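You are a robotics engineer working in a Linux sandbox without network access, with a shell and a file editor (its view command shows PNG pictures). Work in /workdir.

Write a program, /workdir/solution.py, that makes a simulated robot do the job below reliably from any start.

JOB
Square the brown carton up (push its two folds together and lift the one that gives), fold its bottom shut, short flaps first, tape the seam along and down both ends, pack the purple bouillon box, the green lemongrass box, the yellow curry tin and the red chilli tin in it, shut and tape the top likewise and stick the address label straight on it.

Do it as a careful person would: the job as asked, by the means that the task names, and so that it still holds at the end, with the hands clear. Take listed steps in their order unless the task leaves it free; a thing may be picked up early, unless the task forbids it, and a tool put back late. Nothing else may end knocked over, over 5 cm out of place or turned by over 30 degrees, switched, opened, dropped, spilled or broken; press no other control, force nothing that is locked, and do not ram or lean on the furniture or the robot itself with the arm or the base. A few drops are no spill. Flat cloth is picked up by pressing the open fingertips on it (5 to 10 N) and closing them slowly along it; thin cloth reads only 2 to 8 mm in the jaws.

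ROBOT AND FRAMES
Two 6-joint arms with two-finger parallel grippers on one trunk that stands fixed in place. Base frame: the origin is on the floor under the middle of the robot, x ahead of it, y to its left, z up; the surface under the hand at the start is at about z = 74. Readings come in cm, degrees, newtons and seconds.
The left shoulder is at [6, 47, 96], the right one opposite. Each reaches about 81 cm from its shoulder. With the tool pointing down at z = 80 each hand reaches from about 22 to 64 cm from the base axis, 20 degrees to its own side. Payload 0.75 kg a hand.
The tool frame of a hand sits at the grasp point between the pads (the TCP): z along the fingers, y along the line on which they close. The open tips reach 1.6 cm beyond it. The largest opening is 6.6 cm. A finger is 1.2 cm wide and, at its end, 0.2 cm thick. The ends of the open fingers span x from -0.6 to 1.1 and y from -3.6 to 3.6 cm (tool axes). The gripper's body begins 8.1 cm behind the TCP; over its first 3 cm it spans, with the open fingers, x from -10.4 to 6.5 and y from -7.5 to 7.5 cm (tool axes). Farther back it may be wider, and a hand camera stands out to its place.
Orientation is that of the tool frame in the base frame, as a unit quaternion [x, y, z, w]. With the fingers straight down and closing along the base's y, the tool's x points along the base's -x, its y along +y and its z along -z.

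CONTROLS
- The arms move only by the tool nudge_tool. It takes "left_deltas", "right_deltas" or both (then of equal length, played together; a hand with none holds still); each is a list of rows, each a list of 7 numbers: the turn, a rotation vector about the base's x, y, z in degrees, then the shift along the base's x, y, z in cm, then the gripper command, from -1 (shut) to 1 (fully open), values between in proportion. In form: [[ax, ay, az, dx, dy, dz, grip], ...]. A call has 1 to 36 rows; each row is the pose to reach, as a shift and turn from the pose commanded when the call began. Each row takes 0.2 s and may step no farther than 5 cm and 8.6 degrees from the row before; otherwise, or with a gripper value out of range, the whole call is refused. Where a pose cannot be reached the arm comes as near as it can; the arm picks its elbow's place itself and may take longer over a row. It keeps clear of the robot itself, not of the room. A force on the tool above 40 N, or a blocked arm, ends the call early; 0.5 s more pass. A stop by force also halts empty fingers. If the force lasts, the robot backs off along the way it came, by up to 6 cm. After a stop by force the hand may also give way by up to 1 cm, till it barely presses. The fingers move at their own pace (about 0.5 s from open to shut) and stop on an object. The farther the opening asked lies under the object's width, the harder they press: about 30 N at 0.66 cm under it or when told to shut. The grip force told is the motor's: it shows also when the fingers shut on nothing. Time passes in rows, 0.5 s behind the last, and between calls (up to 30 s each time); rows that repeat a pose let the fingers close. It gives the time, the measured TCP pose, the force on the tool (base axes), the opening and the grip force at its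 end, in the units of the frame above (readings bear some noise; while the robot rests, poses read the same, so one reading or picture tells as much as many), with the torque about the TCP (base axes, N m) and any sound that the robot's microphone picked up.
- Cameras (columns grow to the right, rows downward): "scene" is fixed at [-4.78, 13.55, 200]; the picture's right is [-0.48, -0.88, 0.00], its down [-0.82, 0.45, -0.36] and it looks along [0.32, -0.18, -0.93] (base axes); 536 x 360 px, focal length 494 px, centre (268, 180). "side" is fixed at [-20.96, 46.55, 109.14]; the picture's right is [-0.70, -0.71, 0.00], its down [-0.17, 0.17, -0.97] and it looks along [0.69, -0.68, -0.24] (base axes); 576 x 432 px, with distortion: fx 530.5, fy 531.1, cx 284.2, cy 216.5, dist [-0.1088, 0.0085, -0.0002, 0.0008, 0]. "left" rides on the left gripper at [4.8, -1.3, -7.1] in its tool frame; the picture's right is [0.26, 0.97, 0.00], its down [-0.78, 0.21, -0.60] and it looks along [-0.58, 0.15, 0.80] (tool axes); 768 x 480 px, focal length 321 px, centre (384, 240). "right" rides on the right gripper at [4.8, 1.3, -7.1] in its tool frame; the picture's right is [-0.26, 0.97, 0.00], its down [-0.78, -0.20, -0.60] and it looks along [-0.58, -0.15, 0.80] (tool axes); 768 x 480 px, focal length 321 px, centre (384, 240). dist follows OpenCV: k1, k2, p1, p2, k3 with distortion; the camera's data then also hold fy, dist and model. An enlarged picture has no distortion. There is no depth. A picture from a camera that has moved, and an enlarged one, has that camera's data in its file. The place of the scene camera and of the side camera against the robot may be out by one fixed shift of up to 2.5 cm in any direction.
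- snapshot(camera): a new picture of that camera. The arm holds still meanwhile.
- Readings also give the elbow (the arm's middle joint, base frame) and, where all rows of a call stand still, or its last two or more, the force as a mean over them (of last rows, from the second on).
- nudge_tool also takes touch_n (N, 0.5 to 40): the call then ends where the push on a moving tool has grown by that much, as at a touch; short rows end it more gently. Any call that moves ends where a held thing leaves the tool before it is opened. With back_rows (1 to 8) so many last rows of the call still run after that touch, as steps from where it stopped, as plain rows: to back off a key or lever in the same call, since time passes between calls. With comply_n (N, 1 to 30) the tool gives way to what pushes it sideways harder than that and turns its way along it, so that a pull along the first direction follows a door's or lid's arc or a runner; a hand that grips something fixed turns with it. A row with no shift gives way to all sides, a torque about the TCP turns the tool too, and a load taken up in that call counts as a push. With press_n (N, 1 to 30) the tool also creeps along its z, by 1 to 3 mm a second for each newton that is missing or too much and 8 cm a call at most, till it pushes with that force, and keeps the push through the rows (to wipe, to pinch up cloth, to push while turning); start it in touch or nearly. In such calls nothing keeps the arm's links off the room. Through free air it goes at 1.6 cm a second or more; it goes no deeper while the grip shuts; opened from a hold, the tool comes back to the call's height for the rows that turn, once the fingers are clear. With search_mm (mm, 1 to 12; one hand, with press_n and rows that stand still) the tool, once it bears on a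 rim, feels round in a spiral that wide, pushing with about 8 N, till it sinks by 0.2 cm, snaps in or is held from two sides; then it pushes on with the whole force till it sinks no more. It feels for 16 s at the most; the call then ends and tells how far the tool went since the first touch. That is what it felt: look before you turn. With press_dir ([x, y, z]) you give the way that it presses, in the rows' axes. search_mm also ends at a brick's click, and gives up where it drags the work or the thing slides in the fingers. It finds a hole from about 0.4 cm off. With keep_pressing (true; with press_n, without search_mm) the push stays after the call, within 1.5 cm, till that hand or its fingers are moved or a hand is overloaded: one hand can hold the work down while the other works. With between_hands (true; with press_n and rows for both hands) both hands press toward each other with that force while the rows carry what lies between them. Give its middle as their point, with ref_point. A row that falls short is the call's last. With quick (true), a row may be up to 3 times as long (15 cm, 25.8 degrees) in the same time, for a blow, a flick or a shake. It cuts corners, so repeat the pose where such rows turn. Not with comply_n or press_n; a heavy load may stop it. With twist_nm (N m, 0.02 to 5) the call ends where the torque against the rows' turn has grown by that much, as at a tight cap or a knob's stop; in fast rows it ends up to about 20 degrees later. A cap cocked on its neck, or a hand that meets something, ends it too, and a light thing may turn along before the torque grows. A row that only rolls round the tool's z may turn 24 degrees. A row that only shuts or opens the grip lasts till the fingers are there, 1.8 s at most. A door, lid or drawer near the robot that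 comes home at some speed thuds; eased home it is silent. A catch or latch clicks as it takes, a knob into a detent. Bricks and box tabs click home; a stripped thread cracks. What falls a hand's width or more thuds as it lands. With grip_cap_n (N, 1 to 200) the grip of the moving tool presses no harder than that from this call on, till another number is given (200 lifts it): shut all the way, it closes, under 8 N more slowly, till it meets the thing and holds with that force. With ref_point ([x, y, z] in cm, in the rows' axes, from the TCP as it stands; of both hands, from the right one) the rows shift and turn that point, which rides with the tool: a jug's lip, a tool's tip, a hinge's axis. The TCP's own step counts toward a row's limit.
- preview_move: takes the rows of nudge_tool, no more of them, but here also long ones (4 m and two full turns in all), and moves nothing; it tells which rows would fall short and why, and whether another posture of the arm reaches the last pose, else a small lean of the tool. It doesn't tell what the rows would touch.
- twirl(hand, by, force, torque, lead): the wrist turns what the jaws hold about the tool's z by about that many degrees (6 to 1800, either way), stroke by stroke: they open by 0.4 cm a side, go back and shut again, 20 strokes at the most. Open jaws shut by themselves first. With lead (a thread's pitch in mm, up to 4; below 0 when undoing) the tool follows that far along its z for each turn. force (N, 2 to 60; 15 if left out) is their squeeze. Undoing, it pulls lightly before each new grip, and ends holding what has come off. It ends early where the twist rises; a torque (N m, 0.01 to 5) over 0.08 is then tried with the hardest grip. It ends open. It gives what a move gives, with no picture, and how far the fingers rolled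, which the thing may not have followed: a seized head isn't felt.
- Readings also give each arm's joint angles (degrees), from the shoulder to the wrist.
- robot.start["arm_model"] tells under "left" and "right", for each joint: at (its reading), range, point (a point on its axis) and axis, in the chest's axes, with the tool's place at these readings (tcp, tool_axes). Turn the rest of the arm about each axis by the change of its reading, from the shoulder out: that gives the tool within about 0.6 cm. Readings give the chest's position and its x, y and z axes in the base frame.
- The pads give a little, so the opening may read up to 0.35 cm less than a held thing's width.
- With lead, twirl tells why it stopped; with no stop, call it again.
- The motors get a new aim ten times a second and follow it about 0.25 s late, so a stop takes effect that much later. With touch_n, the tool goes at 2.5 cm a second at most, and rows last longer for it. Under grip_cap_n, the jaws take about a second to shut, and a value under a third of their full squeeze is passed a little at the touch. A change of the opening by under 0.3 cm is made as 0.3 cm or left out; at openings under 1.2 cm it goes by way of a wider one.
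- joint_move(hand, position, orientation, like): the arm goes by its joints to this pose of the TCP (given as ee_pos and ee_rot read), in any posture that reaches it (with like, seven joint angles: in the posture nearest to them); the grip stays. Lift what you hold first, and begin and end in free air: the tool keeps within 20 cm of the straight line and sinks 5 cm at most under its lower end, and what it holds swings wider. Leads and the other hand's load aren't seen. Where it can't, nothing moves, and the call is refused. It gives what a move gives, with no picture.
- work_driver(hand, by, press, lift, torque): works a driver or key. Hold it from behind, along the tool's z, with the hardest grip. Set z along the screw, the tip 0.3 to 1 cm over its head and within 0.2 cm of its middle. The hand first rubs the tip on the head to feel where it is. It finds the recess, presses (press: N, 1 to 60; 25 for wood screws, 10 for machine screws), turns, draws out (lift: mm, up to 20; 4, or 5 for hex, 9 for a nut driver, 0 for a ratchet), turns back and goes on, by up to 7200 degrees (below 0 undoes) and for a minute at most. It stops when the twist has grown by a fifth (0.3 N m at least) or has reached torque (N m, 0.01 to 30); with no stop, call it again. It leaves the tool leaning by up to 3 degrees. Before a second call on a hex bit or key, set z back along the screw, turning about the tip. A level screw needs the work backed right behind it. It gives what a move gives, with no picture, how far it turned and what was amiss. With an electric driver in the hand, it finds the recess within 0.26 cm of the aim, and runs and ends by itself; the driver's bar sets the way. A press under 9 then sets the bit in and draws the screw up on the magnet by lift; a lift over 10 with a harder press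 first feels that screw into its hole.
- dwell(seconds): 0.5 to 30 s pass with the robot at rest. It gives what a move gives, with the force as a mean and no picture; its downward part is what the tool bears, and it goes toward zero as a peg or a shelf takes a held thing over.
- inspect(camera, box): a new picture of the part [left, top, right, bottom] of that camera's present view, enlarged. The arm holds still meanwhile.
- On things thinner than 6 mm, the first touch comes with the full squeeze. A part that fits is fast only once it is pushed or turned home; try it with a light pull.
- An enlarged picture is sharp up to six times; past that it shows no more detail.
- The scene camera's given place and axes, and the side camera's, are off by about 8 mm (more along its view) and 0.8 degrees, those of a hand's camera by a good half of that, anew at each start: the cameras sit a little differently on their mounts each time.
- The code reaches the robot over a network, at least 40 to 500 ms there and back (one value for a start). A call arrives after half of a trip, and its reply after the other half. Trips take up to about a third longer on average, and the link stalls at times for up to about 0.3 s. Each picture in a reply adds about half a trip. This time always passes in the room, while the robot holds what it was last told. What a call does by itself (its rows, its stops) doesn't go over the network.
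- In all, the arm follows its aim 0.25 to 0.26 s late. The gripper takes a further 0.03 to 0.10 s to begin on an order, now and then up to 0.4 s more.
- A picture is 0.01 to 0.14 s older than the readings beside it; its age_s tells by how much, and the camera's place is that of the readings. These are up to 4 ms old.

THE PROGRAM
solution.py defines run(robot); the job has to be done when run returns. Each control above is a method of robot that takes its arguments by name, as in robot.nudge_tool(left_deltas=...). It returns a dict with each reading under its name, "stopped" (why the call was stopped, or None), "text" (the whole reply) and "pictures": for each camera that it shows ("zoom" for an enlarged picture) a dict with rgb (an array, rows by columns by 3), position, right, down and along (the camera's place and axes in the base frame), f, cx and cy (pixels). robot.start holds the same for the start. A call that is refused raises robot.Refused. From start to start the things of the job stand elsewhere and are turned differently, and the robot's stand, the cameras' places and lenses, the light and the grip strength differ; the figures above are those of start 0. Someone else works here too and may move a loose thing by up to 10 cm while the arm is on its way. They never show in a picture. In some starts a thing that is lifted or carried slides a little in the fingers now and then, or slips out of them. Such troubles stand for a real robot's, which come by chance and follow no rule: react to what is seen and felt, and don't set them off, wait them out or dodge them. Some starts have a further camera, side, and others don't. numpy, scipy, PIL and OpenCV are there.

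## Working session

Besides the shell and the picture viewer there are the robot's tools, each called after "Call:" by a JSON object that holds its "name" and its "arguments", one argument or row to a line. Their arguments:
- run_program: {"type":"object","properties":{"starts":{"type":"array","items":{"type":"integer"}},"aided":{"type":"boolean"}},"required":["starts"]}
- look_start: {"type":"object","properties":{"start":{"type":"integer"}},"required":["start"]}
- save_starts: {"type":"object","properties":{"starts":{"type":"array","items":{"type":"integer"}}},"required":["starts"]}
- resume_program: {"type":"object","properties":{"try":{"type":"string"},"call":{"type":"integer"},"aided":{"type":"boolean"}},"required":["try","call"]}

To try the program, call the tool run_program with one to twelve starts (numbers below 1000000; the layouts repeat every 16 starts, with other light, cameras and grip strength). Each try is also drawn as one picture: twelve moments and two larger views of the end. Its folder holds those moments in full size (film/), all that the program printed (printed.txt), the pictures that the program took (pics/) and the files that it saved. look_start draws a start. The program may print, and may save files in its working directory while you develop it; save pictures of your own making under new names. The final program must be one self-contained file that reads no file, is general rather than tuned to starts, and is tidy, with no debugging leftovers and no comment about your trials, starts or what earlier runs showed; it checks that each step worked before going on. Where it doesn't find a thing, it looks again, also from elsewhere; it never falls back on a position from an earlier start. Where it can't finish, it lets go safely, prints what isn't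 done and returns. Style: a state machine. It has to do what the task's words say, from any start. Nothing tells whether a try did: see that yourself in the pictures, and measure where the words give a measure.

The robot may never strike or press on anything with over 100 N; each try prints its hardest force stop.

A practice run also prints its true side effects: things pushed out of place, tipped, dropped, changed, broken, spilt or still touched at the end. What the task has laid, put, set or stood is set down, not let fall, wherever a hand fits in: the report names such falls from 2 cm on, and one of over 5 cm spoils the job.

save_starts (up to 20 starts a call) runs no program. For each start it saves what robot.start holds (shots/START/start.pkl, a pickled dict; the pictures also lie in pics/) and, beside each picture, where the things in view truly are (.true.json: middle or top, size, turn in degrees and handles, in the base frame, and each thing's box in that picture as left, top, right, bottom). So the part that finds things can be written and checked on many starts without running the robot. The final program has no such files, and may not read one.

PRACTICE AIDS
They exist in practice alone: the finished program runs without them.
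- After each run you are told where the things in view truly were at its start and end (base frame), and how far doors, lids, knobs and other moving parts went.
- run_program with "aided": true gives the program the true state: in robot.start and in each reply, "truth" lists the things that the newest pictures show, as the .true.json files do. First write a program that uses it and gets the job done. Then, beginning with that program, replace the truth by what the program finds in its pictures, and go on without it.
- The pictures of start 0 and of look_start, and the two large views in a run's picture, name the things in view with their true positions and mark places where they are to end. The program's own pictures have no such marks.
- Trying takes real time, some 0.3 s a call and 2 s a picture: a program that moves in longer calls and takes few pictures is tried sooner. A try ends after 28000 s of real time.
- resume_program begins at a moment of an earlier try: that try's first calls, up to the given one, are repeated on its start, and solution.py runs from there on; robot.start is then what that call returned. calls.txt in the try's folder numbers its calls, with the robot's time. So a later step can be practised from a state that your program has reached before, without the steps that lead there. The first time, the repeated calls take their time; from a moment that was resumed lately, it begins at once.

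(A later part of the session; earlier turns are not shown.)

```bash
cd /workdir && cat src/p6_job.py
```

```text
# ------------------------------------------------------------------- the job

TASKS = ('square the carton', 'fold its bottom', 'tape its bottom', 'pack the goods', 'fold its top', 'tape its top', 'stick the label on')
PINCH_U, SCOOP_TILT, SCOOP_DEPTH, TUBE, BENT, FLAP_LOAD = 13.0, 50, 2.3, 25.2, 7, 6.8
GUN_ANGLE, RESCUES, PATIENCE = 41, 6, 22
CLASP = V(11.35 - 3.3 * sind(40), 3.3 * cosd(40) - 7.85, 0)


class Job(Bench):
    """Each state is a method that does one step, checks it and names the next state."""

    # Where to go on after trouble in a state, if not in the same one.
    AFTER_TROUBLE = dict(calibrate='survey', stand_up='make_room', square='make_room', long_flaps='short_flaps',
                         fetch_gun='find_gun', hang_gun='find_gun', tape='find_gun', return_gun='find_gun', check_tape='hold_shut')

    def __init__(self, robot):
        super().__init__(robot)
        self.done, self.depth, self.gun_home, self.gun_grip, self.sag = 0, None, None, None, None
        self.slid, self.taped, self.rescues = False, False, 0

    def run(self, state='survey'):
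        effort = {}
        while state:
            stage = state, self.done, len(self.packed)
            effort[stage] = effort.get(stage, 0) + 1
            if effort[stage] > PATIENCE:
                self.let_go()
                break
            try:
                state = getattr(self, state)()
            except (Trouble, self.hands.robot.Refused) as trouble:
                print(f'{state}: {trouble}')
                effort[stage] += 3
                self.let_go()
                state = self.AFTER_TROUBLE.get(state, state)
        left_over = TASKS[self.done:] + ('put the gun back',) * (self.gun_home is not None)
        print(f'Not done: {", ".join(left_over)}.' if left_over else 'The carton is packed, taped and labelled.')

    def let_go(self):
        """Put down what is held, open the hands and take them away; each part is tried whatever the others do."""
        def clear(arm):
            arm.held = np.zeros((0, 3))
            arm.goal = arm.pose
            arm.grip(min(OPEN, arm.width + 2.5), grip_cap_n=200)
            if self.hands.room(arm, arm.q) < 3 or arm.tip[2] < TABLE + 15:
                back = shifted(arm.goal, -4 * arm.goal[:3, 2])
                arm.move([back, shifted(back, Z * 6)], cm=1.5, loaded=True)

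        def attempt(step, *args):
            try:
                step(*args)
            except (Trouble, self.hands.robot.Refused) as trouble:
                print(f'while letting go: {trouble}')
        put_back, self.put_back = self.put_back, None
        for _ in range(2):
            if put_back and any(arm.jaws == 0 and arm.width > 1.4 for arm in self.hands.arms):
                attempt(put_back)
        for step, arm in product((clear, self.park), (self.right, self.left)):
            attempt(step, arm)

    # Looking round

    def survey(self):
        self.eyes.forget()
        self.hands.obstacles = {'unseen': [block(np.eye(4), (19, 85), (-100, 100), (0, 84))]}
        self.park(self.left, self.right)
        for view in self.views(self.flat.region, self.hands.arms):
            place = self.flat.seek(view)
            if place is not None:
                self.eyes.errors[30:] = place
                if self.eyes.calibrate(view if view.arm else self.eyes.scene(at(on_table(*place), FLAT_CARTON), 9), FLAT_CARTON):
                    return 'calibrate'
        raise Trouble('did not find the flat carton')

    def calibrate(self):
        """Picture the carton from widely different postures, which shows each joint's offset."""
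        middle, rng = at(on_table(*self.eyes.errors[30:]), (7.5, 0, 0)), self.hands.rng
        for arm in self.hands.arms:
            postures = []
            while len(postures) < 40:
                eye = middle + rng.uniform((max(-24, 21 - middle[0]), -25, 22), (14, 25, 38)) + Y * 8 * arm.sign
                T = arm.look_pose(eye, middle + rng.normal(0, (4, 4, 0)), heading(rng.uniform(0, 360)) + Z * rng.uniform(-0.3, 0.5))
                postures += [q for q in arm.postures(T) if arm.margin(q) > 8 and abs(q[3]) < 120 and self.hands.room(arm, q) > 5][:1]
            spread, chosen = np.array(postures) * (1, 1, 1, 0.6, 1, 0.3), [0]
            while len(chosen) < 9:
                chosen.append(int(np.linalg.norm(spread[:, None] - spread[chosen], axis=2).min(1).argmax()))
            fitted = 0
            while chosen:
                k = min(chosen, key=lambda k: np.abs(postures[k] - arm.q).sum())
                chosen.remove(k)
                arm.travel(postures[k])
                self.hands.call('dwell', seconds=0.5)
                fitted += self.eyes.calibrate(self.eyes.hand(arm, balance=True), FLAT_CARTON)
            self.park(arm)
            if fitted < 6:
                raise Trouble(f'the {arm.side} camera\'s pictures of the carton do not agree')
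        return 'take_stock'

    def take_stock(self):
        for things in ([self.flat], self.goods + [self.label], [self.gun]):
            self.locate(things, self.hands.arms)
        del self.hands.obstacles['unseen']
        self.edge = min(thing.points[:, 0].min() for thing in self.goods + [self.flat])
        self.border = min(22, max(good.points[:, 1].max() for good in self.goods) + 2.5)
        self.work = V(np.clip(self.edge + 11.5, 40, 41), -14.5, -46)
        return 'make_room'

    # Squaring the carton

    @staticmethod
    def scoop_pose(T, v, z):
        return T @ tip_pose(aim(tilt(Y, SCOOP_TILT), X), V(PINCH_U, v, z), 3.5)

    @staticmethod
    def raising(T, table, *stages):
        """Tool poses under the carton's near edge, by its angle, by how far its far edge has slid on and by the opening."""
        return [T @ pose(aim(tilt(Y, min(SCOOP_TILT, 92 - BENT - a)), X), V(PINCH_U, 12.7 + slid, table + 0.5) - TUBE * V(0, cosd(a), -sind(a)))
                @ pose(p=(0, -width / 2, SCOOP_DEPTH - TIP)) for a, slid, width in stages]

    def scoop_path(self, T):
        return [self.scoop_pose(T, -13.8, z) for z in (8, 0)] + self.raising(T, 0, (5, 0, OPEN), (45, 1, 0), (90, -13, 0))

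    def holding_down(self, T, blocks):
        """The left hand's way down onto the flat carton, as near to the right hand as it reaches, or None."""
        for x, y in ((3, -2), (1, -3), (-1, -4), (-3, -4)):
            p = at(T, (x, y, 1.2))
            for lean in (25, 35, 44):
                path = [tip_pose(aim(tilt((p - self.left.shoulder) * (1, 1, 0), lean), -Z), p + Z * z) for z in (7, 0)]
                if self.hands.allows(self.left, path, blocks, OPEN):
                    return path
        return None

    def sweep(self, place):
        """Places that the flat carton passes on its way to a new one. It turns with the hand only while it slides,
        so a turn on the spot goes by a detour toward the robot."""
        start, end = (T @ pose(p=7.5 * X) for T in (self.flat.pose, on_table(*place)))
        cm, degrees = gap(start, end)
        detour = -4 * X * (cm < 4 and degrees > 2)
        return [place_of(shifted(blend(start, end, t), detour * (1 - abs(2 * t - 1))) @ pose(p=-7.5 * X)) for t in np.linspace(0, 1, 5)]

    def in_the_way(self, blocks):
        return [good for good in self.goods if distance(blocks, at(good.pose, good.hull)).min() < 0.4]

    def scoop_place(self):
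        """The nearest place of the flat carton at which the right hand has room to scoop it up, and the room that this takes.
        A short slide is inexact, so after the first slide goods are moved rather than the carton."""
        rim = grid(*self.flat.extents[0][:2], (1, 1), 9)[::9]
        fixed, now = self.gun.blocks() + self.label.blocks(), at(self.flat.pose, rim)
        low, high = np.minimum(now.min(0), (0, -49, 0)), np.maximum(now.max(0), (63, 20, 99))
        room = min(0.8, distance(fixed, now).min() - 0.05)
        moves = [(np.hypot(x, y) + 0.3 * abs(a), x, y, a) for x in np.arange(-9, 18, 1.5) for y in np.arange(-12, 13, 1.5) for a in range(-24, 41, 4)]
        best = None
        for cost, x, y, a in sorted(moves):
            if best and cost > best[0]:
                break
            middle = at(self.flat.pose, 7.5 * X) + (x, y, 0)
            place = place_of(pose(turn(Z, self.flat.place[2] + a), middle) @ pose(p=-7.5 * X))
            T, spare = on_table(*place), 0.9 * (cost > 0)
            start = self.scoop_pose(T, -13.8, 0)
            hand = at(start, self.right.shapes[-1])
            if min(start[0, 3] - self.edge + 1.5, distance(FURNITURE[1:], hand).min() + 0.3, distance(fixed, hand).min() - 0.5) < spare:
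                continue
            hold = self.right.plan(self.scoop_path(T))[0] > 5 + spare * 3 and self.holding_down(shifted(T, V(1, -1, 0) * (0.4 + 0.6 * spare)), fixed)
            if not hold:
                continue
            way = self.sweep(place)
            swept = np.vstack([at(on_table(*p), rim) for p in way])
            if distance(fixed, swept).min() > room and (swept >= low - 0.1).all() and (swept <= high + 0.1).all():
                blocks = [b for p in way[1:] if cost > 0 for b in self.flat.blocks(p)]
                blocks += [block(T, (2, 22), (-28, -12), (0, 5)), block(hold[1], (-3, 8), (-4, 4), (-12, -6))]
                cost += (1 if self.slid else 7) * len(self.in_the_way(blocks))
                if not best or cost < best[0]:
                    best = cost, place, blocks
        if not best:
            raise Trouble('no room to pick the carton up')
        return best[1:]

    def make_room(self):
        """Clear the goods from where the carton is worked on, and draw it to where it can be picked up."""
        self.park(self.left, self.right)
        self.locate([self.flat] + self.goods, self.hands.arms)
        place, needed = self.scoop_place()
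        needed += [block(on_table(*self.work), (-15, 15), (-15, 15), (0, 18), 15)]
        blocking = self.in_the_way(needed) or [good for good in self.goods if not self.gettable(good, good.place)]
        if blocking:
            if not any(self.move_aside(good, needed) for good in blocking):
                self.no_plan('no free place for the goods')
            return 'make_room'
        if norm(place - self.flat.place) < 0.1:
            return 'stand_up'
        arm, old, self.slid = self.right, self.flat.place, True
        away = bearing(at(self.flat.pose, 7.5 * X) - arm.shoulder) - old[2]
        K = tip_pose(aim(tilt(heading(away), 15), -heading(away)), V(7.5, 0, 1.0))
        arm.grip(OPEN, hold=0)
        arm.goto([shifted(self.flat.pose @ K, Z * 6), on_table(*place) @ K])
        self.sight(self.flat, arm)
        arm.move(shifted(self.flat.pose @ K, Z * 1.0))
        arm.feel(-Z, 3)
        sink = arm.goal[2, 3] - (self.flat.pose @ K)[2, 3] - 0.3
        arm.move([shifted(on_table(*p) @ K, Z * sink) for p in self.sweep(place)], cm=1, deg=3, loaded=True)
        arm.shift(Z * 7, loaded=True)
        self.park(arm)
        self.locate([self.flat], self.hands.arms)
        if norm(self.flat.place - place) > 0.7 * norm(old - place) + 0.7:
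            raise Trouble('the carton did not follow the hand')
        return 'make_room'

    def stand_up(self):
        """While the left hand holds the carton down, slide a finger under its back flap; raise it on its far edge and grip it."""
        left, arm = self.hands.arms
        self.hands.move({}, {left: OPEN, arm: OPEN}, hold=0)
        arm.goto(self.scoop_path(self.flat.pose))
        self.sight(self.flat, arm)
        hold = self.holding_down(self.flat.pose, self.hands.blocks(['carton']))
        if not hold:
            raise Trouble('no place to hold the carton down')
        left.goto(hold)
        left.move(shifted(hold[1], Z * 0.8), cm=2)
        left.feel(-Z, 3.5)
        press = -Z * 2.3 + unit((left.shoulder - left.tip) * (1, 1, 0)) * 1.3
        left.shift(press, cm=0.8, loaded=True)
        self.sight(self.flat, arm)
        arm.move(self.scoop_pose(self.flat.pose, -13.8, 0.8), cm=2)
        table = at(arm.feel(-Z, 3), (0, 3.5, TIP))[2] - TABLE
        eased = max(0.25, arm.lag[2] + arm.force[2] / 32)
        scoop = lambda *steps: [self.scoop_pose(T, v, table + z) for v, z in steps]
        for farther in (0, 0.4, 0.8):
            T = self.flat.pose @ pose(p=Y * farther)
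            arm.move(scoop((-14.2, 4.5)) * (farther > 0) + scoop((-13.8 - farther, eased), (-11.8, eased + 0.05)), cm=0.35, loaded=True)
            arm.move(scoop((-11.5, 1.8), (-10.7, 4.5)), cm=0.4, hold=10, loaded=True)
            if -arm.force[2] > FLAP_LOAD:
                break
        arm.move(scoop((-11.3, 1.0), (-10.3, 0.7)), cm=0.7, loaded=True)
        if arm.lag @ T[:3, 1] > 0.9 or arm.force[2] > 14:
            raise Trouble('the finger did not get under the flap')
        left.move([shifted(left.goal, -1.3 * press), shifted(left.goal, Z * 10 - press)], cm=1.5, loaded=True)
        self.park(left)
        stages = [(a, a / 45, np.interp(a, (10, 33, 37), (OPEN, 1.3, 0))) for a in np.linspace(6, 39, 18)]
        stages += stages[-1:] * 3
        arm.play(self.raising(T, table, *stages), [width for *_, width in stages], loaded=True)
        if not 0.06 < arm.width < 0.55:
            raise Trouble('the back flap is not between the fingers')
        rise = self.raising(T, table, (55, -2, 0), (70, -7, 0), (90, -13, 0))
        arm.move([shifted(R, Z * z) for R, z in zip(rise, (1, 2.5, 2.5))], cm=2, loaded=True, carrying=True)
        arm.shift(Z * (TABLE + TUBE - 1.5 - arm.tip[2]), cm=0.7, loaded=True)
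        arm.grip(1.4)
        arm.shift(-Z * 2.3, cm=0.6, loaded=True)
        arm.grip(0, hold=2)
        if arm.width < 0.06:
            raise Trouble('missed the flap')
        self.depth = TABLE + TUBE - arm.tip[2]
        del self.hands.obstacles['carton']
        return 'square'

    def square(self):
        """With the carton in the air, push its left fold round until the creases stay square; then set it down."""
        left, right = self.hands.arms
        tip_level = TABLE + TUBE - self.depth
        back = pose(turn(Z, -45), (40.3, -13, TABLE + 7))
        held = lambda T: T @ tip_pose(aim(tilt(-Y, BENT), X), V(0, (FLAP - self.depth) * sind(BENT), tip_level - TABLE))
        right.move([shifted(blend(right.goal, held(back), 0.15), Z * 5), held(back)], carrying=True)
        self.hands.obstacles['carton'] = [block(back, (-25, 14), (-1.5, 1.5), (0, TUBE))]

        def post(angle, off=0.0):
            along, out = -heading(angle), heading(angle + 90)
            pointing = -60 + 0.45 * (wrap(bearing(-out) - 45) + 60)
            return tip_pose(aim(heading(pointing), -Z), at(back, -9 * X + 11 * along + (0.4 + off) * out + Z * (TUBE - 9)))
        left.grip(0, hold=0)
        left.goto([shifted(post(0, 8), Z * 6), post(0, 6)] + [post(a) for a in range(0, 140, 20)])
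        left.move([post(0, 6), post(0, 1)])
        self.box, first = Box((0, 0, -45), 88, False), 0
        for _ in range(3):
            left.move([post(a) for a in np.linspace(first, 152, 12)], cm=2, hold=5, loaded=True)
< truncated lines 276-712 >
...1, 7)]
            return [over, grip] + lift + swing + lay

        def free(way, *parts):
            """The hand may go farther to the side of the table than elsewhere, as far as the gun's own place was free."""
            blocks, hand = self.hands.blocks([gun.name]) + list(parts), np.vstack([at(T, arm.shapes[5]) for T in way])
            return (distance(blocks + FURNITURE[:2] + arm.base, hand).min() > 0.35
                    and self.hands.allows(arm, way, blocks, 5, min(-2.5, bed[1, 3] - 8 + SIDE)))
        self.see_box()
        holds = product((0, 20, -20, 40, -40), (-13.3, -11, -8.5), (0, 14, -14), (0, 20, -20, 40, -40, 55), (1, -1))
        untried = lambda grip: not any((gap(grip, F) < (3, 25)).all() for _, F in self.failed)
        holds = [hold for hold in holds if untried(approach(*hold)[1]) and free(approach(*hold), *gun.blocks()[1:])]
        plans = product((-1, 1) if gun.roll == 180 else (1, -1), holds[:40], (0, 8), (0, 9, -9), (0, 1))
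        hangs_well = lambda flip, hold, *_: flip > 0 or hold[1] < -12
        how = next((how for how in plans if hangs_well(*how) and free(path(*how))), None)
        if how is None:
            self.drag_gun(gun, high)
            return
        arm.grip(5, hold=0)
        arm.goto(path(*how))
        self.sight(gun, arm)
        way = path(*how)
        self.failed.append((arm, way[1]))
        arm.move(way[:2], cm=1.5)
        arm.grip(0, grip_cap_n=200)
        if not 1.4 < arm.width < 3.8:
            raise Trouble('missed the gun\'s handle')
        self.failed.clear()

        def lower():
            arm.move(way[-6:], cm=1.5, loaded=True, carrying=True)
            arm.grip(5)
        self.put_back = lower
        arm.move(way[2:-5], cm=2, loaded=True, carrying=True)
        self.put_back = None
        lower()
        arm.shift(Z * 11, loaded=True)
        self.gun.place = place_of(bed)
        self.note(self.gun)

    def drag_gun(self, gun, toward):
        """Bring a handle that cannot be got at nearer to a point: the fingertips press on the roll of a lying gun and push that of a standing one."""
        arm, blocks = self.right, self.hands.blocks([gun.name])
        tape, tail = at(gun.pose @ gun.rest, GUN_TAPE), at(gun.pose, (-13, HANDLE[1], 0))
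        room = lambda d: min(1.5, distance(blocks + FURNITURE[1:] + arm.base, np.vstack([gun.points, *tape]) + d).min())
        pull = max((heading(a) * cm for a in range(0, 360, 20) for cm in (7, 11)),
                   key=lambda d: 2 * (room(d / 2) + room(d)) - norm((tail + d - toward)[:2]))
        top = V(*tape[0].mean(0)[:2], tape[0][:, 2].max()) - gun.standing * (5 * unit(pull) + 2 * Z)
        poses = [tip_pose(aim(tilt((top - arm.shoulder) * (1, 1, 0), lean), heading(gun.place[2] + a)), top)
                 for lean in (10, 25, 40, -10) for a in (90, 270, 0, 180)]
        paths = [[shifted(T, d) for d in (Z * 7, Z * (0.4 if gun.standing else 1.5), pull)] for T in poses]
        path = next((path for path in paths if self.hands.allows(arm, path, blocks, 3, -3.5)), None)
        if path is None:
            raise Trouble('no way to get at the fallen gun')
        arm.grip(3, hold=0)
        arm.goto(path)
        arm.move(path[1], cm=1.5)
        if not gun.standing:
            arm.feel(-Z, 4)
        arm.move([shifted(arm.goal, d - Z * 0.4) for d in (0, pull)], cm=1, loaded=True)
        arm.shift(Z * 9, loaded=True)
        gun.place[:2] += pull[:2]
        self.note(gun)

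    def check_tape(self):
        box = self.box
        self.see_box()
        self.centre_box()
        seam = at(box.pose, [(x, y, box.top) for x in np.arange(-10.5, 11, 0.5) for y in (-0.7, 0.7)])
        aside = box.pose[:3, 1] * 4.7
        views, ends = [self.eyes.scene(box.points)], []
        self.hands.move({}, {arm: OPEN for arm in self.hands.arms}, hold=0)
        for arm in self.hands.arms:
            end = at(box.pose, [(-11.35 * arm.sign, y, box.top - z) for z in (0.8, 1.6, 2.4, 3.2) for y in (-0.7, 0.7)])
            sides = [box.pose[:3, :3] @ V(-x * arm.sign, y, 14) for x in (11, 16) for y in (-6, 0, 6)]
            views.append(self.peek(arm, end.mean(0), sides))
            ends.append(coverage(views[-1], end, aside))
            self.park(arm)
        if max(coverage(view, seam, aside) for view in views) < 0.93 or min(ends) < 0.85:
            raise Trouble('the tape does not cover the seam and both ends')
        self.done = 6 if box.upright else 3
        return 'stick_label' if box.upright else 'turn_over'

    def hold_shut(self):
        """After trouble with the shutting or the taping: press the long flaps down again."""
        box, left = self.box, self.left
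        box.known = {LEFT, RIGHT}
        self.see_box()
        self.centre_box()
        press = lambda x, z: box.pose @ tip_pose(aim(tilt(X, 45), -X), V(x, 0, box.top + z))
        left.grip(OPEN, hold=0)
        left.goto([press(-5, 8), press(-6.3, -3)])
        left.move([press(-5, 0.5), press(-6.3, -3)], cm=1, hold=3, loaded=True)
        self.check_shut()
        self.see_box(left)
        return 'fetch_gun'

    # Turning over and packing

    def turn_over(self):
        """Clasp two opposite edges, roll the carton over about the line between the hands and set it down."""
        box, spot, last = self.box, V(self.work[0], self.work[1] + 1.5), -88
        self.see_box()

        def clasp(arm, middle, line, roll, pitch, press):
            B = pose(turn(heading(line), roll) @ turn(Z, line - bearing(CLASP)), middle)
            inward = arm.sign * heading(-40)
            R = B[:3, :3] @ aim(inward, Z)
            return tip_pose(turn(np.cross(Z, R[:, 2]), 90 - pitch) @ R, at(B, -arm.sign * CLASP + inward * press))

        def legs(way):
            a, b, c = at(box.pose, Z * 11.5), V(43, -8, TABLE + 23), V(*spot, TABLE + 6.4)
            line = box.state[2] + bearing(CLASP)
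            return [[(a + Z * 5, line, 0, 50, -5.5), (a, line, 0, 50, -4.5)], [(a, line, 0, 50, 1.3)],
                    [(a + Z * 5, line, 0, 50, 1.3), (b, -85, 0, 90, 1.6)], [(b, -85, way * r, 90, 1.6) for r in range(30, 181, 30)],
                    [(c + Z * 7, last, 180, 50, 1.3), (c, last, 180, 50, 1.3)],
                    [(c, last, 180, 50, -1), (c + Z * 2, last, 180, 48, -4.5), (c + Z * 8, last, 180, 48, -7)]]
        path = lambda arm, way: [clasp(arm, *x) for leg in legs(way) for x in leg]
        way = max((1, -1), key=lambda way: min(arm.plan(path(arm, way))[0] for arm in self.hands.arms))
        self.hands.move({}, {arm: OPEN for arm in self.hands.arms}, hold=0)
        for arm in self.hands.arms:
            arm.goto(path(arm, way))
        self.see_box(*self.hands.arms)
        for k, (leg, cm) in enumerate(zip(legs(way), (2, 1, 2, 2, 1.5, 1.5))):
            self.hands.move({arm: [clasp(arm, *x) for x in leg] for arm in self.hands.arms}, cm=cm, deg=6, loaded=k > 0)
        self.box = Box((*spot, last + bearing(CLASP)), 90, True)
        self.note(self.box)
        return 'open_top'

    def open_top(self):
        """Bend the long flaps outward, so that the hand fits in."""
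        left, right = self.hands.arms
        box = self.box
        self.park(left, right)
        self.see_box()
        self.centre_box()
        pinches = {right: (FRONT, self.pinch_flap(right, FRONT, 3, (-30, -15, 0, 15, 30), angles=(-55,))),
                   left: (BACK, self.pinch_flap(left, BACK, 5, (45,), angles=(-55,)))}
        flare = lambda angles, r=5.3, **how: self.hands.move(
            {arm: [box.hinge(k) @ shifted(pinch(a, r), Y * min(0, a + 20) / 15 * (arm is left)) for a in angles]
             for arm, (k, pinch) in pinches.items()}, loaded=True, **how)
        flare((-20, -37, -55), deg=5, hold=6)
        flare((-37, -24))
        self.hands.move({}, {left: 4, right: 4}, loaded=True)
        flare((-24,), 12.5)
        box.flaps[[FRONT, BACK]] = -24
        self.note(box)
        self.park(left, right)
        self.see_box()
        if box.flaps[[FRONT, BACK]].max() > -14:
            raise Trouble('the top does not stay open')
        return 'pack'

    def packing_path(self, good, K, facing, roll):
        """Tool poses down into the carton: the boxes lie side by side in its middle, clear of the short flaps' swing,
        and each tin stands on a box. The hand rolls to reach a side while its body stays between the flaps."""
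        pitch = min(0, 15 - np.degrees(np.arccos(-K[2, 2])))
        path = []
        for z, share in ((19.5 - good.level, 0), (8, 0), (4, 1), (0, 1)):
            T = pose(turn(X, roll * good.row * share) @ turn(Z, facing) @ turn(Y, pitch) @ turn(Z, -bearing(K[:3, 0])))
            foot = V(0, (3.7 if good.round else 3.25) * good.row * share, good.level + z - at(T, good.hull)[:, 2].min())
            path.append(self.box.pose @ shifted(T, foot) @ K)
        return path

    def pack(self):
        arm, box, good = self.right, self.box, self.loose[0]
        self.park(self.left, self.right)
        self.see_box()
        if self.find_inside(good, arm, glance=True):
            return 'pack' if self.loose else 'short_flaps'
        self.locate(self.loose, self.hands.arms)
        grasps = list(self.packing_grasps(good, good.place))
        if not grasps:
            self.bring_in_reach(good)
            return 'pack'
        K = arm.choose(grasps, lambda K: [good.pose @ K])
        self.take(good, arm, K)
        good.level = self.floor_for(good)

        def worth(how):
            path = self.packing_path(good, K, *how)
            hand = np.vstack([at(T, arm.shapes[round(good.width + 1)]) for T in dense(path, 1.5)])
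            return box.room_inside(hand) - how[1] / 50 + min(arm.plan(path)[0], 5)
        try:
            how = max([(facing, roll) for facing in (0, 180) for roll in range(8, 21, 2)], key=worth)
            arm.goto(self.packing_path(good, K, *how))
            self.check_grip(good, arm)
            self.see_box(arm)
            path = self.packing_path(good, K, *how)
            arm.move(path[0])
            arm.settle(path[0], 1)
            bottom, path = path[-1][2, 3], [shifted(T, arm.lag) for T in path]
            arm.move(path[1], cm=2, carrying=True)
            arm.move(path[2:], cm=1.2, loaded=True, carrying=True)
            if arm.pose[2, 3] - bottom > 0.75:
                path[2:] = [shifted(T, box.pose[:3, 1] * 0.7 * good.row) for T in path[2:]]
                arm.move(path[2:], cm=1.2, loaded=True, carrying=True)
        finally:
            good.level = 0.0
        self.release(good, arm)
        arm.move(path[2::-1], cm=2, loaded=True)
        if not self.find_inside(good, arm):
            raise Trouble(f'the {good.name} is not in the carton')
        return 'pack' if self.loose else 'short_flaps'

    def floor_for(self, good):
        return 2 * BOARD + sum(g.height for g in self.packed if g.row == good.row)

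    def find_inside(self, good, arm, glance=False):
        """Look into the carton for a good; one that is found there counts as packed."""
        x, y = self.box.state[:2]
        target = V(x, y, TABLE + 3)
        view = self.eyes.scene(self.box.points) if glance else self.peek(arm, target, [Z * 31 + heading(a) * 2 for a in (0, 180)])
        good.level = self.floor_for(good)
        place = good.seek(view, (x - 10, x + 10, y - 10, y + 10))
        if place is None or (np.abs(at(inv(self.box.pose), V(*place[:2], 0))[:2]) > (10, 6.5)).any():
            good.level = 0.0
            return False
        good.place = place
        good.fit([view], place)
        self.hands.obstacles.pop(good.name, None)
        self.packed.append(good)
        self.done = 3 if self.loose else 4
        return True

    # The label

    def clear_of_box(self, path):
        """If the left hand would meet the shut carton on a path, slide the carton along its length with that hand's fingertips."""
        box, left = self.box, self.left
        hand = np.vstack([at(T, left.shapes[4]) for T in dense(path, 1)])
        cm = next((cm for cm in (0, 2, 3, 4, 5) if distance(box.blocks(), hand - cm * box.pose[:3, 0]).min() > 1.2), 6)
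        if cm:
            poke = lambda x, z: box.pose @ tip_pose(aim(tilt(X, 30), -X), V(x - 11.2, 0, z))
            left.grip(OPEN, hold=0)
            left.goto([poke(-3, 14), poke(-3, 5), poke(cm, 5)])
            left.move([poke(-3, 5), poke(cm, 5), poke(cm - 3, 5), poke(cm - 3, 14)], cm=1, loaded=True)
            box.state[:2] += cm * box.pose[:2, 0]
            self.note(box)
            self.park(left)
            self.see_box()

    def stick_label(self):
        """Draw the label off its feeder, lay it along the back flap and dab it down with the other hand."""
        left, right = self.hands.arms
        box, label = self.box, self.label
        self.see_box()
        self.locate([label], self.hands.arms)
        flat_hand = aim(tilt(X, 65), -Y)
        end = lambda x, z=0.0: label.pose @ tip_pose(flat_hand, V(x - 5.7, 0, 7.5 + z))
        top = lambda: box.pose @ pose(p=(0, 3, box.top))
        lay = lambda x, z: top() @ tip_pose(flat_hand, V(x, 0, z))
        dab = lambda x, z: top() @ tip_pose(aim(tilt(V(-1, 1, 0), 25), -Y), V(x, 0, z))
        self.clear_of_box([end(-5, 3), end(-2.5), end(1.3), end(-2, 1.5), end(-6, 6)])
        left.grip(3.5, hold=0)
        left.goto([end(-5, 3), end(-3), end(1.3), end(-8, 15), lay(-2.5, 13), lay(-4.4, 0.6)])
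        self.sight(label, left)
        left.move(end(-2.5))
        left.settle(end(-2.5), 1)
        left.shift(label.pose[:3, 0] * 3.8, cm=1)
        left.grip(0)
        left.move([end(-2, 1.5), end(-6, 6), end(-8, 15)], cm=0.9, loaded=True)
        right.grip(0, hold=0)
        right.goto([dab(11, 9), dab(3, 0), dab(-4, 0)])
        left.held = grid((-4, 4), (-7, 7), (2, 12), 3)
        left.goto([lay(-2.5, 13), lay(-4.4, 0.6)])
        self.see_box(right, needed=False)
        left.move(lay(-2.5, 11))
        left.move([lay(-2.5, 6.3), lay(-3.5, 4), lay(-4.4, 0.6)], cm=0.8, loaded=True)
        left.held = np.zeros((0, 3))
        right.move([dab(3.8, 3), dab(3.8, -0.6), dab(3.8, -0.6), dab(3.8, 1.5), dab(0, 1.5), dab(0, -0.6)], cm=1.2, loaded=True)
        left.grip(0.8)
        left.move(lay(-8, 1.2), cm=0.5, loaded=True)
        left.move(lay(-14, 6))
        for x in (-2.5, -4.6):
            right.move([shifted(right.goal, Z * 2.1), dab(x, 1.5), dab(x, -0.6)], cm=1.2, loaded=True)
        right.shift(Z * 8, loaded=True)
        self.park(left, right)
        return 'check_label'

    def check_label(self):
        box, label = self.box, self.label
        self.see_box()
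        label.level = box.top - 7.5
        if not label.fit([self.eyes.scene(box.points)], place_of(box.pose @ pose(p=3 * Y)), 2.0, 25):
            raise Trouble('the label is not on the carton')
        if abs(wrap(label.place[2] - box.state[2])) > 6:
            raise Trouble('the label is askew')
        self.done = len(TASKS)
        return None


def run(robot):
    Job(robot).run()
```

```bash
cd /workdir && sed -n 276,420p src/p6_job.py; ./tl.sh 165_start175 140 170 220
```

```text
            left.move([post(a) for a in np.linspace(152, 85, 6)[1:]] + [post(80, 3)], loaded=True)
            first = 80
        left.move(post(80, 8))
        down = on_table(*self.work) @ pose(p=(-2, 6.8, 0))
        self.hands.move({left: shifted(left.goal, V(-3, 14, 4)), right: held(down)}, cm=1.5, loaded=True)
        right.grip(4)
        right.move(down @ tip_pose(aim(tilt(Y, 20), X), Z * (TUBE + 3)), loaded=True)
        self.box = Box(self.work, 88, False)
        self.note(self.box)
        self.park(left, right)
        self.see_box()
        if abs(self.box.state[3] - 90) > 9:
            raise Trouble('the carton is not square')
        self.done = 1
        return 'short_flaps'

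    # Folding

    def pinch_flap(self, arm, k, x, leans, goal=None, angles=()):
        """Take hold of a flap in a way that lets the hand carry the carton to a goal and turn the flap to the angles.
        Gives the tool's pose in the hinge's frame as a function of the flap's angle."""
        hinge, a0 = self.box.hinge(k), self.box.flaps[k]
        then = hinge if goal is None else on_table(*goal) @ inv(self.box.pose) @ hinge
        path = lambda how: ([hinge @ flap_pinch(a0, *how, r, x) for r in (10.5, 5.3)]
                            + [then @ flap_pinch(a, *how, 5.3, x) for a in (a0, *angles)])
        how = arm.choose([(camera, lean) for camera in (1, -1) for lean in leans], path)
        arm.grip(5, hold=0)
        arm.goto(path(how))
        self.see_box(arm)
        arm.move(self.box.hinge(k) @ flap_pinch(self.box.flaps[k], *how, 5.3, x), cm=1.5)
        arm.grip(0)
        if arm.width < 0.06:
            raise Trouble('missed the flap')
        return lambda a, r=5.3: flap_pinch(a, *how, r, x)

    def slide_box(self, goal):
        """Slide the open carton by its front flap."""
        box, arm = self.box, self.right
        pinch = self.pinch_flap(arm, FRONT, 3, (-30, -15, 0, 15, 30), goal)
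        start, K = box.pose, inv(box.pose) @ arm.goal
        arm.move([blend(start, on_table(*goal), t) @ K for t in np.linspace(0, 1, 7)[1:]], cm=2, loaded=True)
        box.state[:3] = goal
        arm.grip(3)
        arm.move(box.hinge(FRONT) @ pinch(box.flaps[FRONT], 12), loaded=True)
        self.see_box(arm)

    def carry_box(self, goal):
        """Slide the shut carton between both hands, which clasp two opposite edges."""
        box, arms, there = self.box, self.hands.arms, on_table(*goal)

        def path(arm, lean, camera):
            inward = arm.sign * heading(-40)
            stations = [(0, 2, -5), (0, -3, -4)] + [(t, -3.5, 1.3) for t in (0, 0.3, 0.7, 1)] + [(1, -3, -4), (1, 4, -5)]
            return [blend(box.pose, there, t) @ tip_pose(aim(tilt(inward, lean), camera * Z), inward * press - arm.sign * CLASP + Z * (box.top + z))
                    for t, z, press in stations]
        self.hands.move({}, {arm: OPEN for arm in arms}, hold=0)
        how = {}
        for arm in arms:
            how[arm] = arm.choose([(lean, camera) for lean in (50, 35) for camera in (1, -1)], lambda how: path(arm, *how))
            arm.goto(path(arm, *how[arm]))
        self.see_box(*arms)
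        self.hands.move({arm: path(arm, *how[arm])[1:] for arm in arms}, cm=1.2, deg=4, loaded=True)
        box.state[:3] = goal
        self.note(box)
        self.park(*arms)
        self.see_box()

    def centre_box(self):
        """Bring the carton, if it has strayed, to where both hands can work on it."""
        shut = self.box.flaps[FRONT] > 30
        if (gap(self.box.pose, on_table(*self.work)) > ((4.5, 12) if shut else (1.5, 5.5))).any():
            (self.carry_box if shut else self.slide_box)(self.work)

    def short_flaps(self):
        """Fold each short flap right round to its wall, so that it stays level. The other hand steadies the carton:
        the left one as a stop, the right one by pushing against the left one's stroke."""
        left, right = self.hands.arms
        box = self.box
        if box.flaps[FRONT] > 30:
            return 'hold_shut' if box.flaps[BACK] > 50 else 'long_flaps'
        self.see_box()
        self.centre_box()
        if RIGHT in box.known:
            pinch = self.pinch_flap(right, RIGHT, 0, (0,), angles=(50,))
            hinge = box.hinge(RIGHT)
            box.known.remove(RIGHT)
            right.move([hinge @ pinch(a) for a in (17, 34, 50)], deg=6, hold=2, loaded=True)
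            right.move([hinge @ pinch(a) for a in (35, 20)], hold=0, loaded=True)
            right.grip(OPEN, hold=0)
            right.move(shifted(hinge @ pinch(10), Z * 4.5), loaded=True)
            box.flaps[RIGHT] = 20
            self.see_box(right)
        self.hands.move({}, {left: OPEN, right: OPEN}, hold=0)
        ready = lambda camera, first, out: [fingertip(on_flap(first, r, 1.2, -1.5 * camera), camera, out) for r in (10.5, 5.6)]
        stop = lambda camera, off: fingertip(V(-1.5 * camera, -0.45 - off, -1.2), camera, 35)
        first = {LEFT: min(box.flaps[LEFT], 0) - 8, RIGHT: min(box.flaps[RIGHT], 20) - 8}
        paths = {(right, RIGHT): lambda c: ready(c, first[RIGHT], 20) + [T for _, T, _ in tuck(c, first[RIGHT], 20)],
                 (left, LEFT): lambda c: [shifted(stop(c, 3), Z * 3), stop(c, 0)] + [T for _, T, _ in tuck(c, first[LEFT], 35)]}
        camera = {}
        for (arm, k), path in paths.items():
            placed = lambda c: [box.hinge(k) @ T for T in path(c)]
            camera[k] = arm.choose((1, -1), placed)
            arm.goto(placed(camera[k]))
        self.see_box(left, right)
        self.hands.move({left: [box.hinge(LEFT) @ stop(camera[LEFT], off) for off in (2, 0)],
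                         right: box.hinge(RIGHT) @ ready(camera[RIGHT], first[RIGHT], 20)[1]}, cm=1.5)
        if right.lag[2] < -1.2:
            box.flaps[RIGHT] = 0
            raise Trouble('a finger has landed on the right flap')
        way_back, blocked = {}, False
        for arm, k, out in ((right, RIGHT, 20), (left, LEFT, 35)):
            if arm is left:
                box.flaps[RIGHT] = 90
                self.see_box(left, needed=False)
                box.known.clear()
                left.move([box.hinge(k) @ T for T in (stop(camera[k], 1.5), ready(camera[k], first[k], out)[1])], loaded=True)
            rows = [(a, box.hinge(k) @ T, width) for a, T, width in tuck(camera[k], first[k], out)]
            angles, poses, widths = zip(*rows + rows[-1:] * 4)
            against = [shifted(right.goal, -cm * box.pose[:3, 0]) for cm in np.interp(angles, (-4, 14, 35, 60), (0, 1.3, 1.3, 0))]
            self.hands.play({right: against, arm: poses}, {arm: widths}, loaded=True)
            for _ in range(2):
                if arm.pose[2, 3] - poses[-1][2, 3] > 0.8:
                    arm.grip(widths[-1] + 1.4)
                    arm.move(poses[-1], cm=0.6, loaded=True)
                    arm.grip(widths[-1], hold=3)
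            blocked |= arm.lag[2] < -2.2
            rows = [row[1:] for row in rows[::-1] if row[0] >= 88]
            way_back[arm] = rows + [(shifted(rows[-1][0], Z * z), OPEN) for z in (2, 4, 6, 7)]
        self.hands.call('dwell', seconds=4)
        self.hands.play({arm: [T for T, _ in rows] for arm, rows in way_back.items()},
                        {arm: [w for _, w in rows] for arm, rows in way_back.items()}, loaded=True)
        box.flaps[[LEFT, RIGHT]] = 87
        self.hands.move({left: shifted(left.goal, Z * 3 - 7 * box.hinge(LEFT)[:3, 1]), right: shifted(right.goal, Z * 2 - 5 * box.hinge(RIGHT)[:3, 1] - 2 * box.pose[:3, 1])})
        views = self.see_box(left, right)
        box.flaps[[LEFT, RIGHT]] = [box.short_flap_angle(k, views) for k in (LEFT, RIGHT)]
        if blocked or box.flaps[[LEFT, RIGHT]].min() < 78:
            raise Trouble('a short flap does not stay down')
        return 'long_flaps'

    def long_flaps(self):
        """The left hand holds the back flap while the right one shuts the front flap; then it shuts its own and holds both down.
        Should a finger catch in the seam, the hand is set on anew."""
        left, right = self.hands.arms
        box = self.box


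165_start175
140 210s square:1633 L11 tip[17 8 101.3] lag[0.1 -0.1 -0.1] a1 F[2 -7 -4] w0.00 R11 tip[44 -8.2 95.6] lag[-0.1 0.2 -0.2] a1 F[-3 -7 5] w0.26
141 213s square:1634 R2 tip[43.8 -8.4 96.4] lag[0 0.4 -1 ] a1 F[-1 -1 1] w4.06
142 215s square:1635 R6 tip[44.8 -6.8 101.8] lag[-1.6 -1.8 0.3] a15 F[0 0 -5] w4.06
145 224s park:1115<square:1638 R20 tip[52.7 -39.9 122.7] lag[-1.4 -0.5 -0.2] a7 F[2 0 -5] w4.06
147 228s park:1115<square:1638 R6 tip[41.4 -63.8 130.6] lag[1.1 -2.5 -3.1] a6 F[-1 -1 -0] w4.06
 fit 149_041 card share 0.76 n 217 x[39.9 -14.7 -44.6 86.9 -2.2 0. -7.5 0. -1.7 4.2 -0.1 -2.7] sd 0.08
 truth front[33.2 -19.7 86.6] yaw -45.0 tilt 90 
== short_flaps at call 148 t 230 cpu 8
 fit 150_042 card share 0.76 n 220 x[39.9 -14.7 -44.7 87. -2. 0. -7.8 0. -0.7 4.4 -0.4 -3.8] sd 0.08
 truth front[33.2 -19.7 86.6] yaw -45.0 tilt 90 
151 233s pinch_flap:1655<short_flaps:1712 R1 tip[42.8 -68.1 126.7] lag[0 0.1 0 ] a0 F[-2 1 -2] w5.04 STOP stopped in row 1 (right hand): the arm was blocked; the commanded pose is now the measured one
 short_flaps:1712 pinch_flap:1655 grip:336 move:330 move:446 play:427
 truth front[ 33.2 -19.7 86.6] yaw -45.0 tilt 90 
!! short_flaps: stopped in row 1 (right hand): the arm was blocked; the commanded pose is now the measured one
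155 235s clear:1399<let_go:1414 R2 tip[42.6 -67.9 127.4] lag[0.2 -0.2 -0.7] a1 F[3 -2 8] w6.60
156 236s clear:1399<let_go:1414 L2 tip[33.5 69.6 105.2] lag[0.1 0.1 0 ] a0 F[4 4 1] w2.50
157 238s park:1115<let_go:1414 R6 tip[42.8 -70.4 126.9] lag[-0.1 -0.9 -3.3] a3 F[3 -2 11] w6.60
== short_flaps at call 158 t 240 cpu 8
 fit 159_043 card share 0.75 n 226 x[39.9 -14.7 -44.6 86.9 -2.4 0. -7.6 0. -0.6 4.5 -0.1 -3.7] sd 0.08
 truth front[33.2 -19.7 86.6] yaw -45.0 tilt 90 
160 243s pinch_flap:1655<short_flaps:1712 R1 tip[42.7 -70.5 126.9] lag[0 0.1 0 ] a0 F[2 -2 6] w4.99 STOP stopped in row 1 (right hand): the arm was blocked; the commanded pose is now the measured one
 short_flaps:1712 pinch_flap:1655 grip:336 move:330 move:446 play:427
 truth front[ 33.2 -19.7 86.6] yaw -45.0 tilt 90 
!! short_flaps: stopped in row 1 (right hand): the arm was blocked; the commanded pose is now the measured one
164 245s clear:1399<let_go:1414 R2 tip[42.7 -70.4 127.1] lag[-0 -0.1 -0.2] a0 F[-3 2 -9] w6.60
165 246s clear:1399<let_go:1414 L2 tip[33.4 69.5 105 ] lag[0 0 0.1] a0 F[4 3 4] w4.99
166 248s park:1115<let_go:1414 R6 tip[42.8 -72.2 126.9] lag[-0.2 -0.8 -3.4] a3 F[4 -3 10] w6.60
== short_flaps at call 167 t 250 cpu 8
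 fit 168_044 card share 0.76 n 220 x[39.9 -14.7 -44.6 86.8 -2.4 0. -7.8 0. -1.2 4.4 -0.5 -3.5] sd 0.08
 truth front[33.2 -19.7 86.6] yaw -45.0 tilt 90 
169 253s pinch_flap:1655<short_flaps:1712 R1 tip[42.8 -72.3 126.9] lag[0 0.1 0 ] a0 F[-3 2 -6] w4.99 STOP stopped in row 1 (right hand): the arm was blocked; the commanded pose is now the measured one
 short_flaps:1712 pinch_flap:1655 grip:336 move:330 move:446 play:427
```

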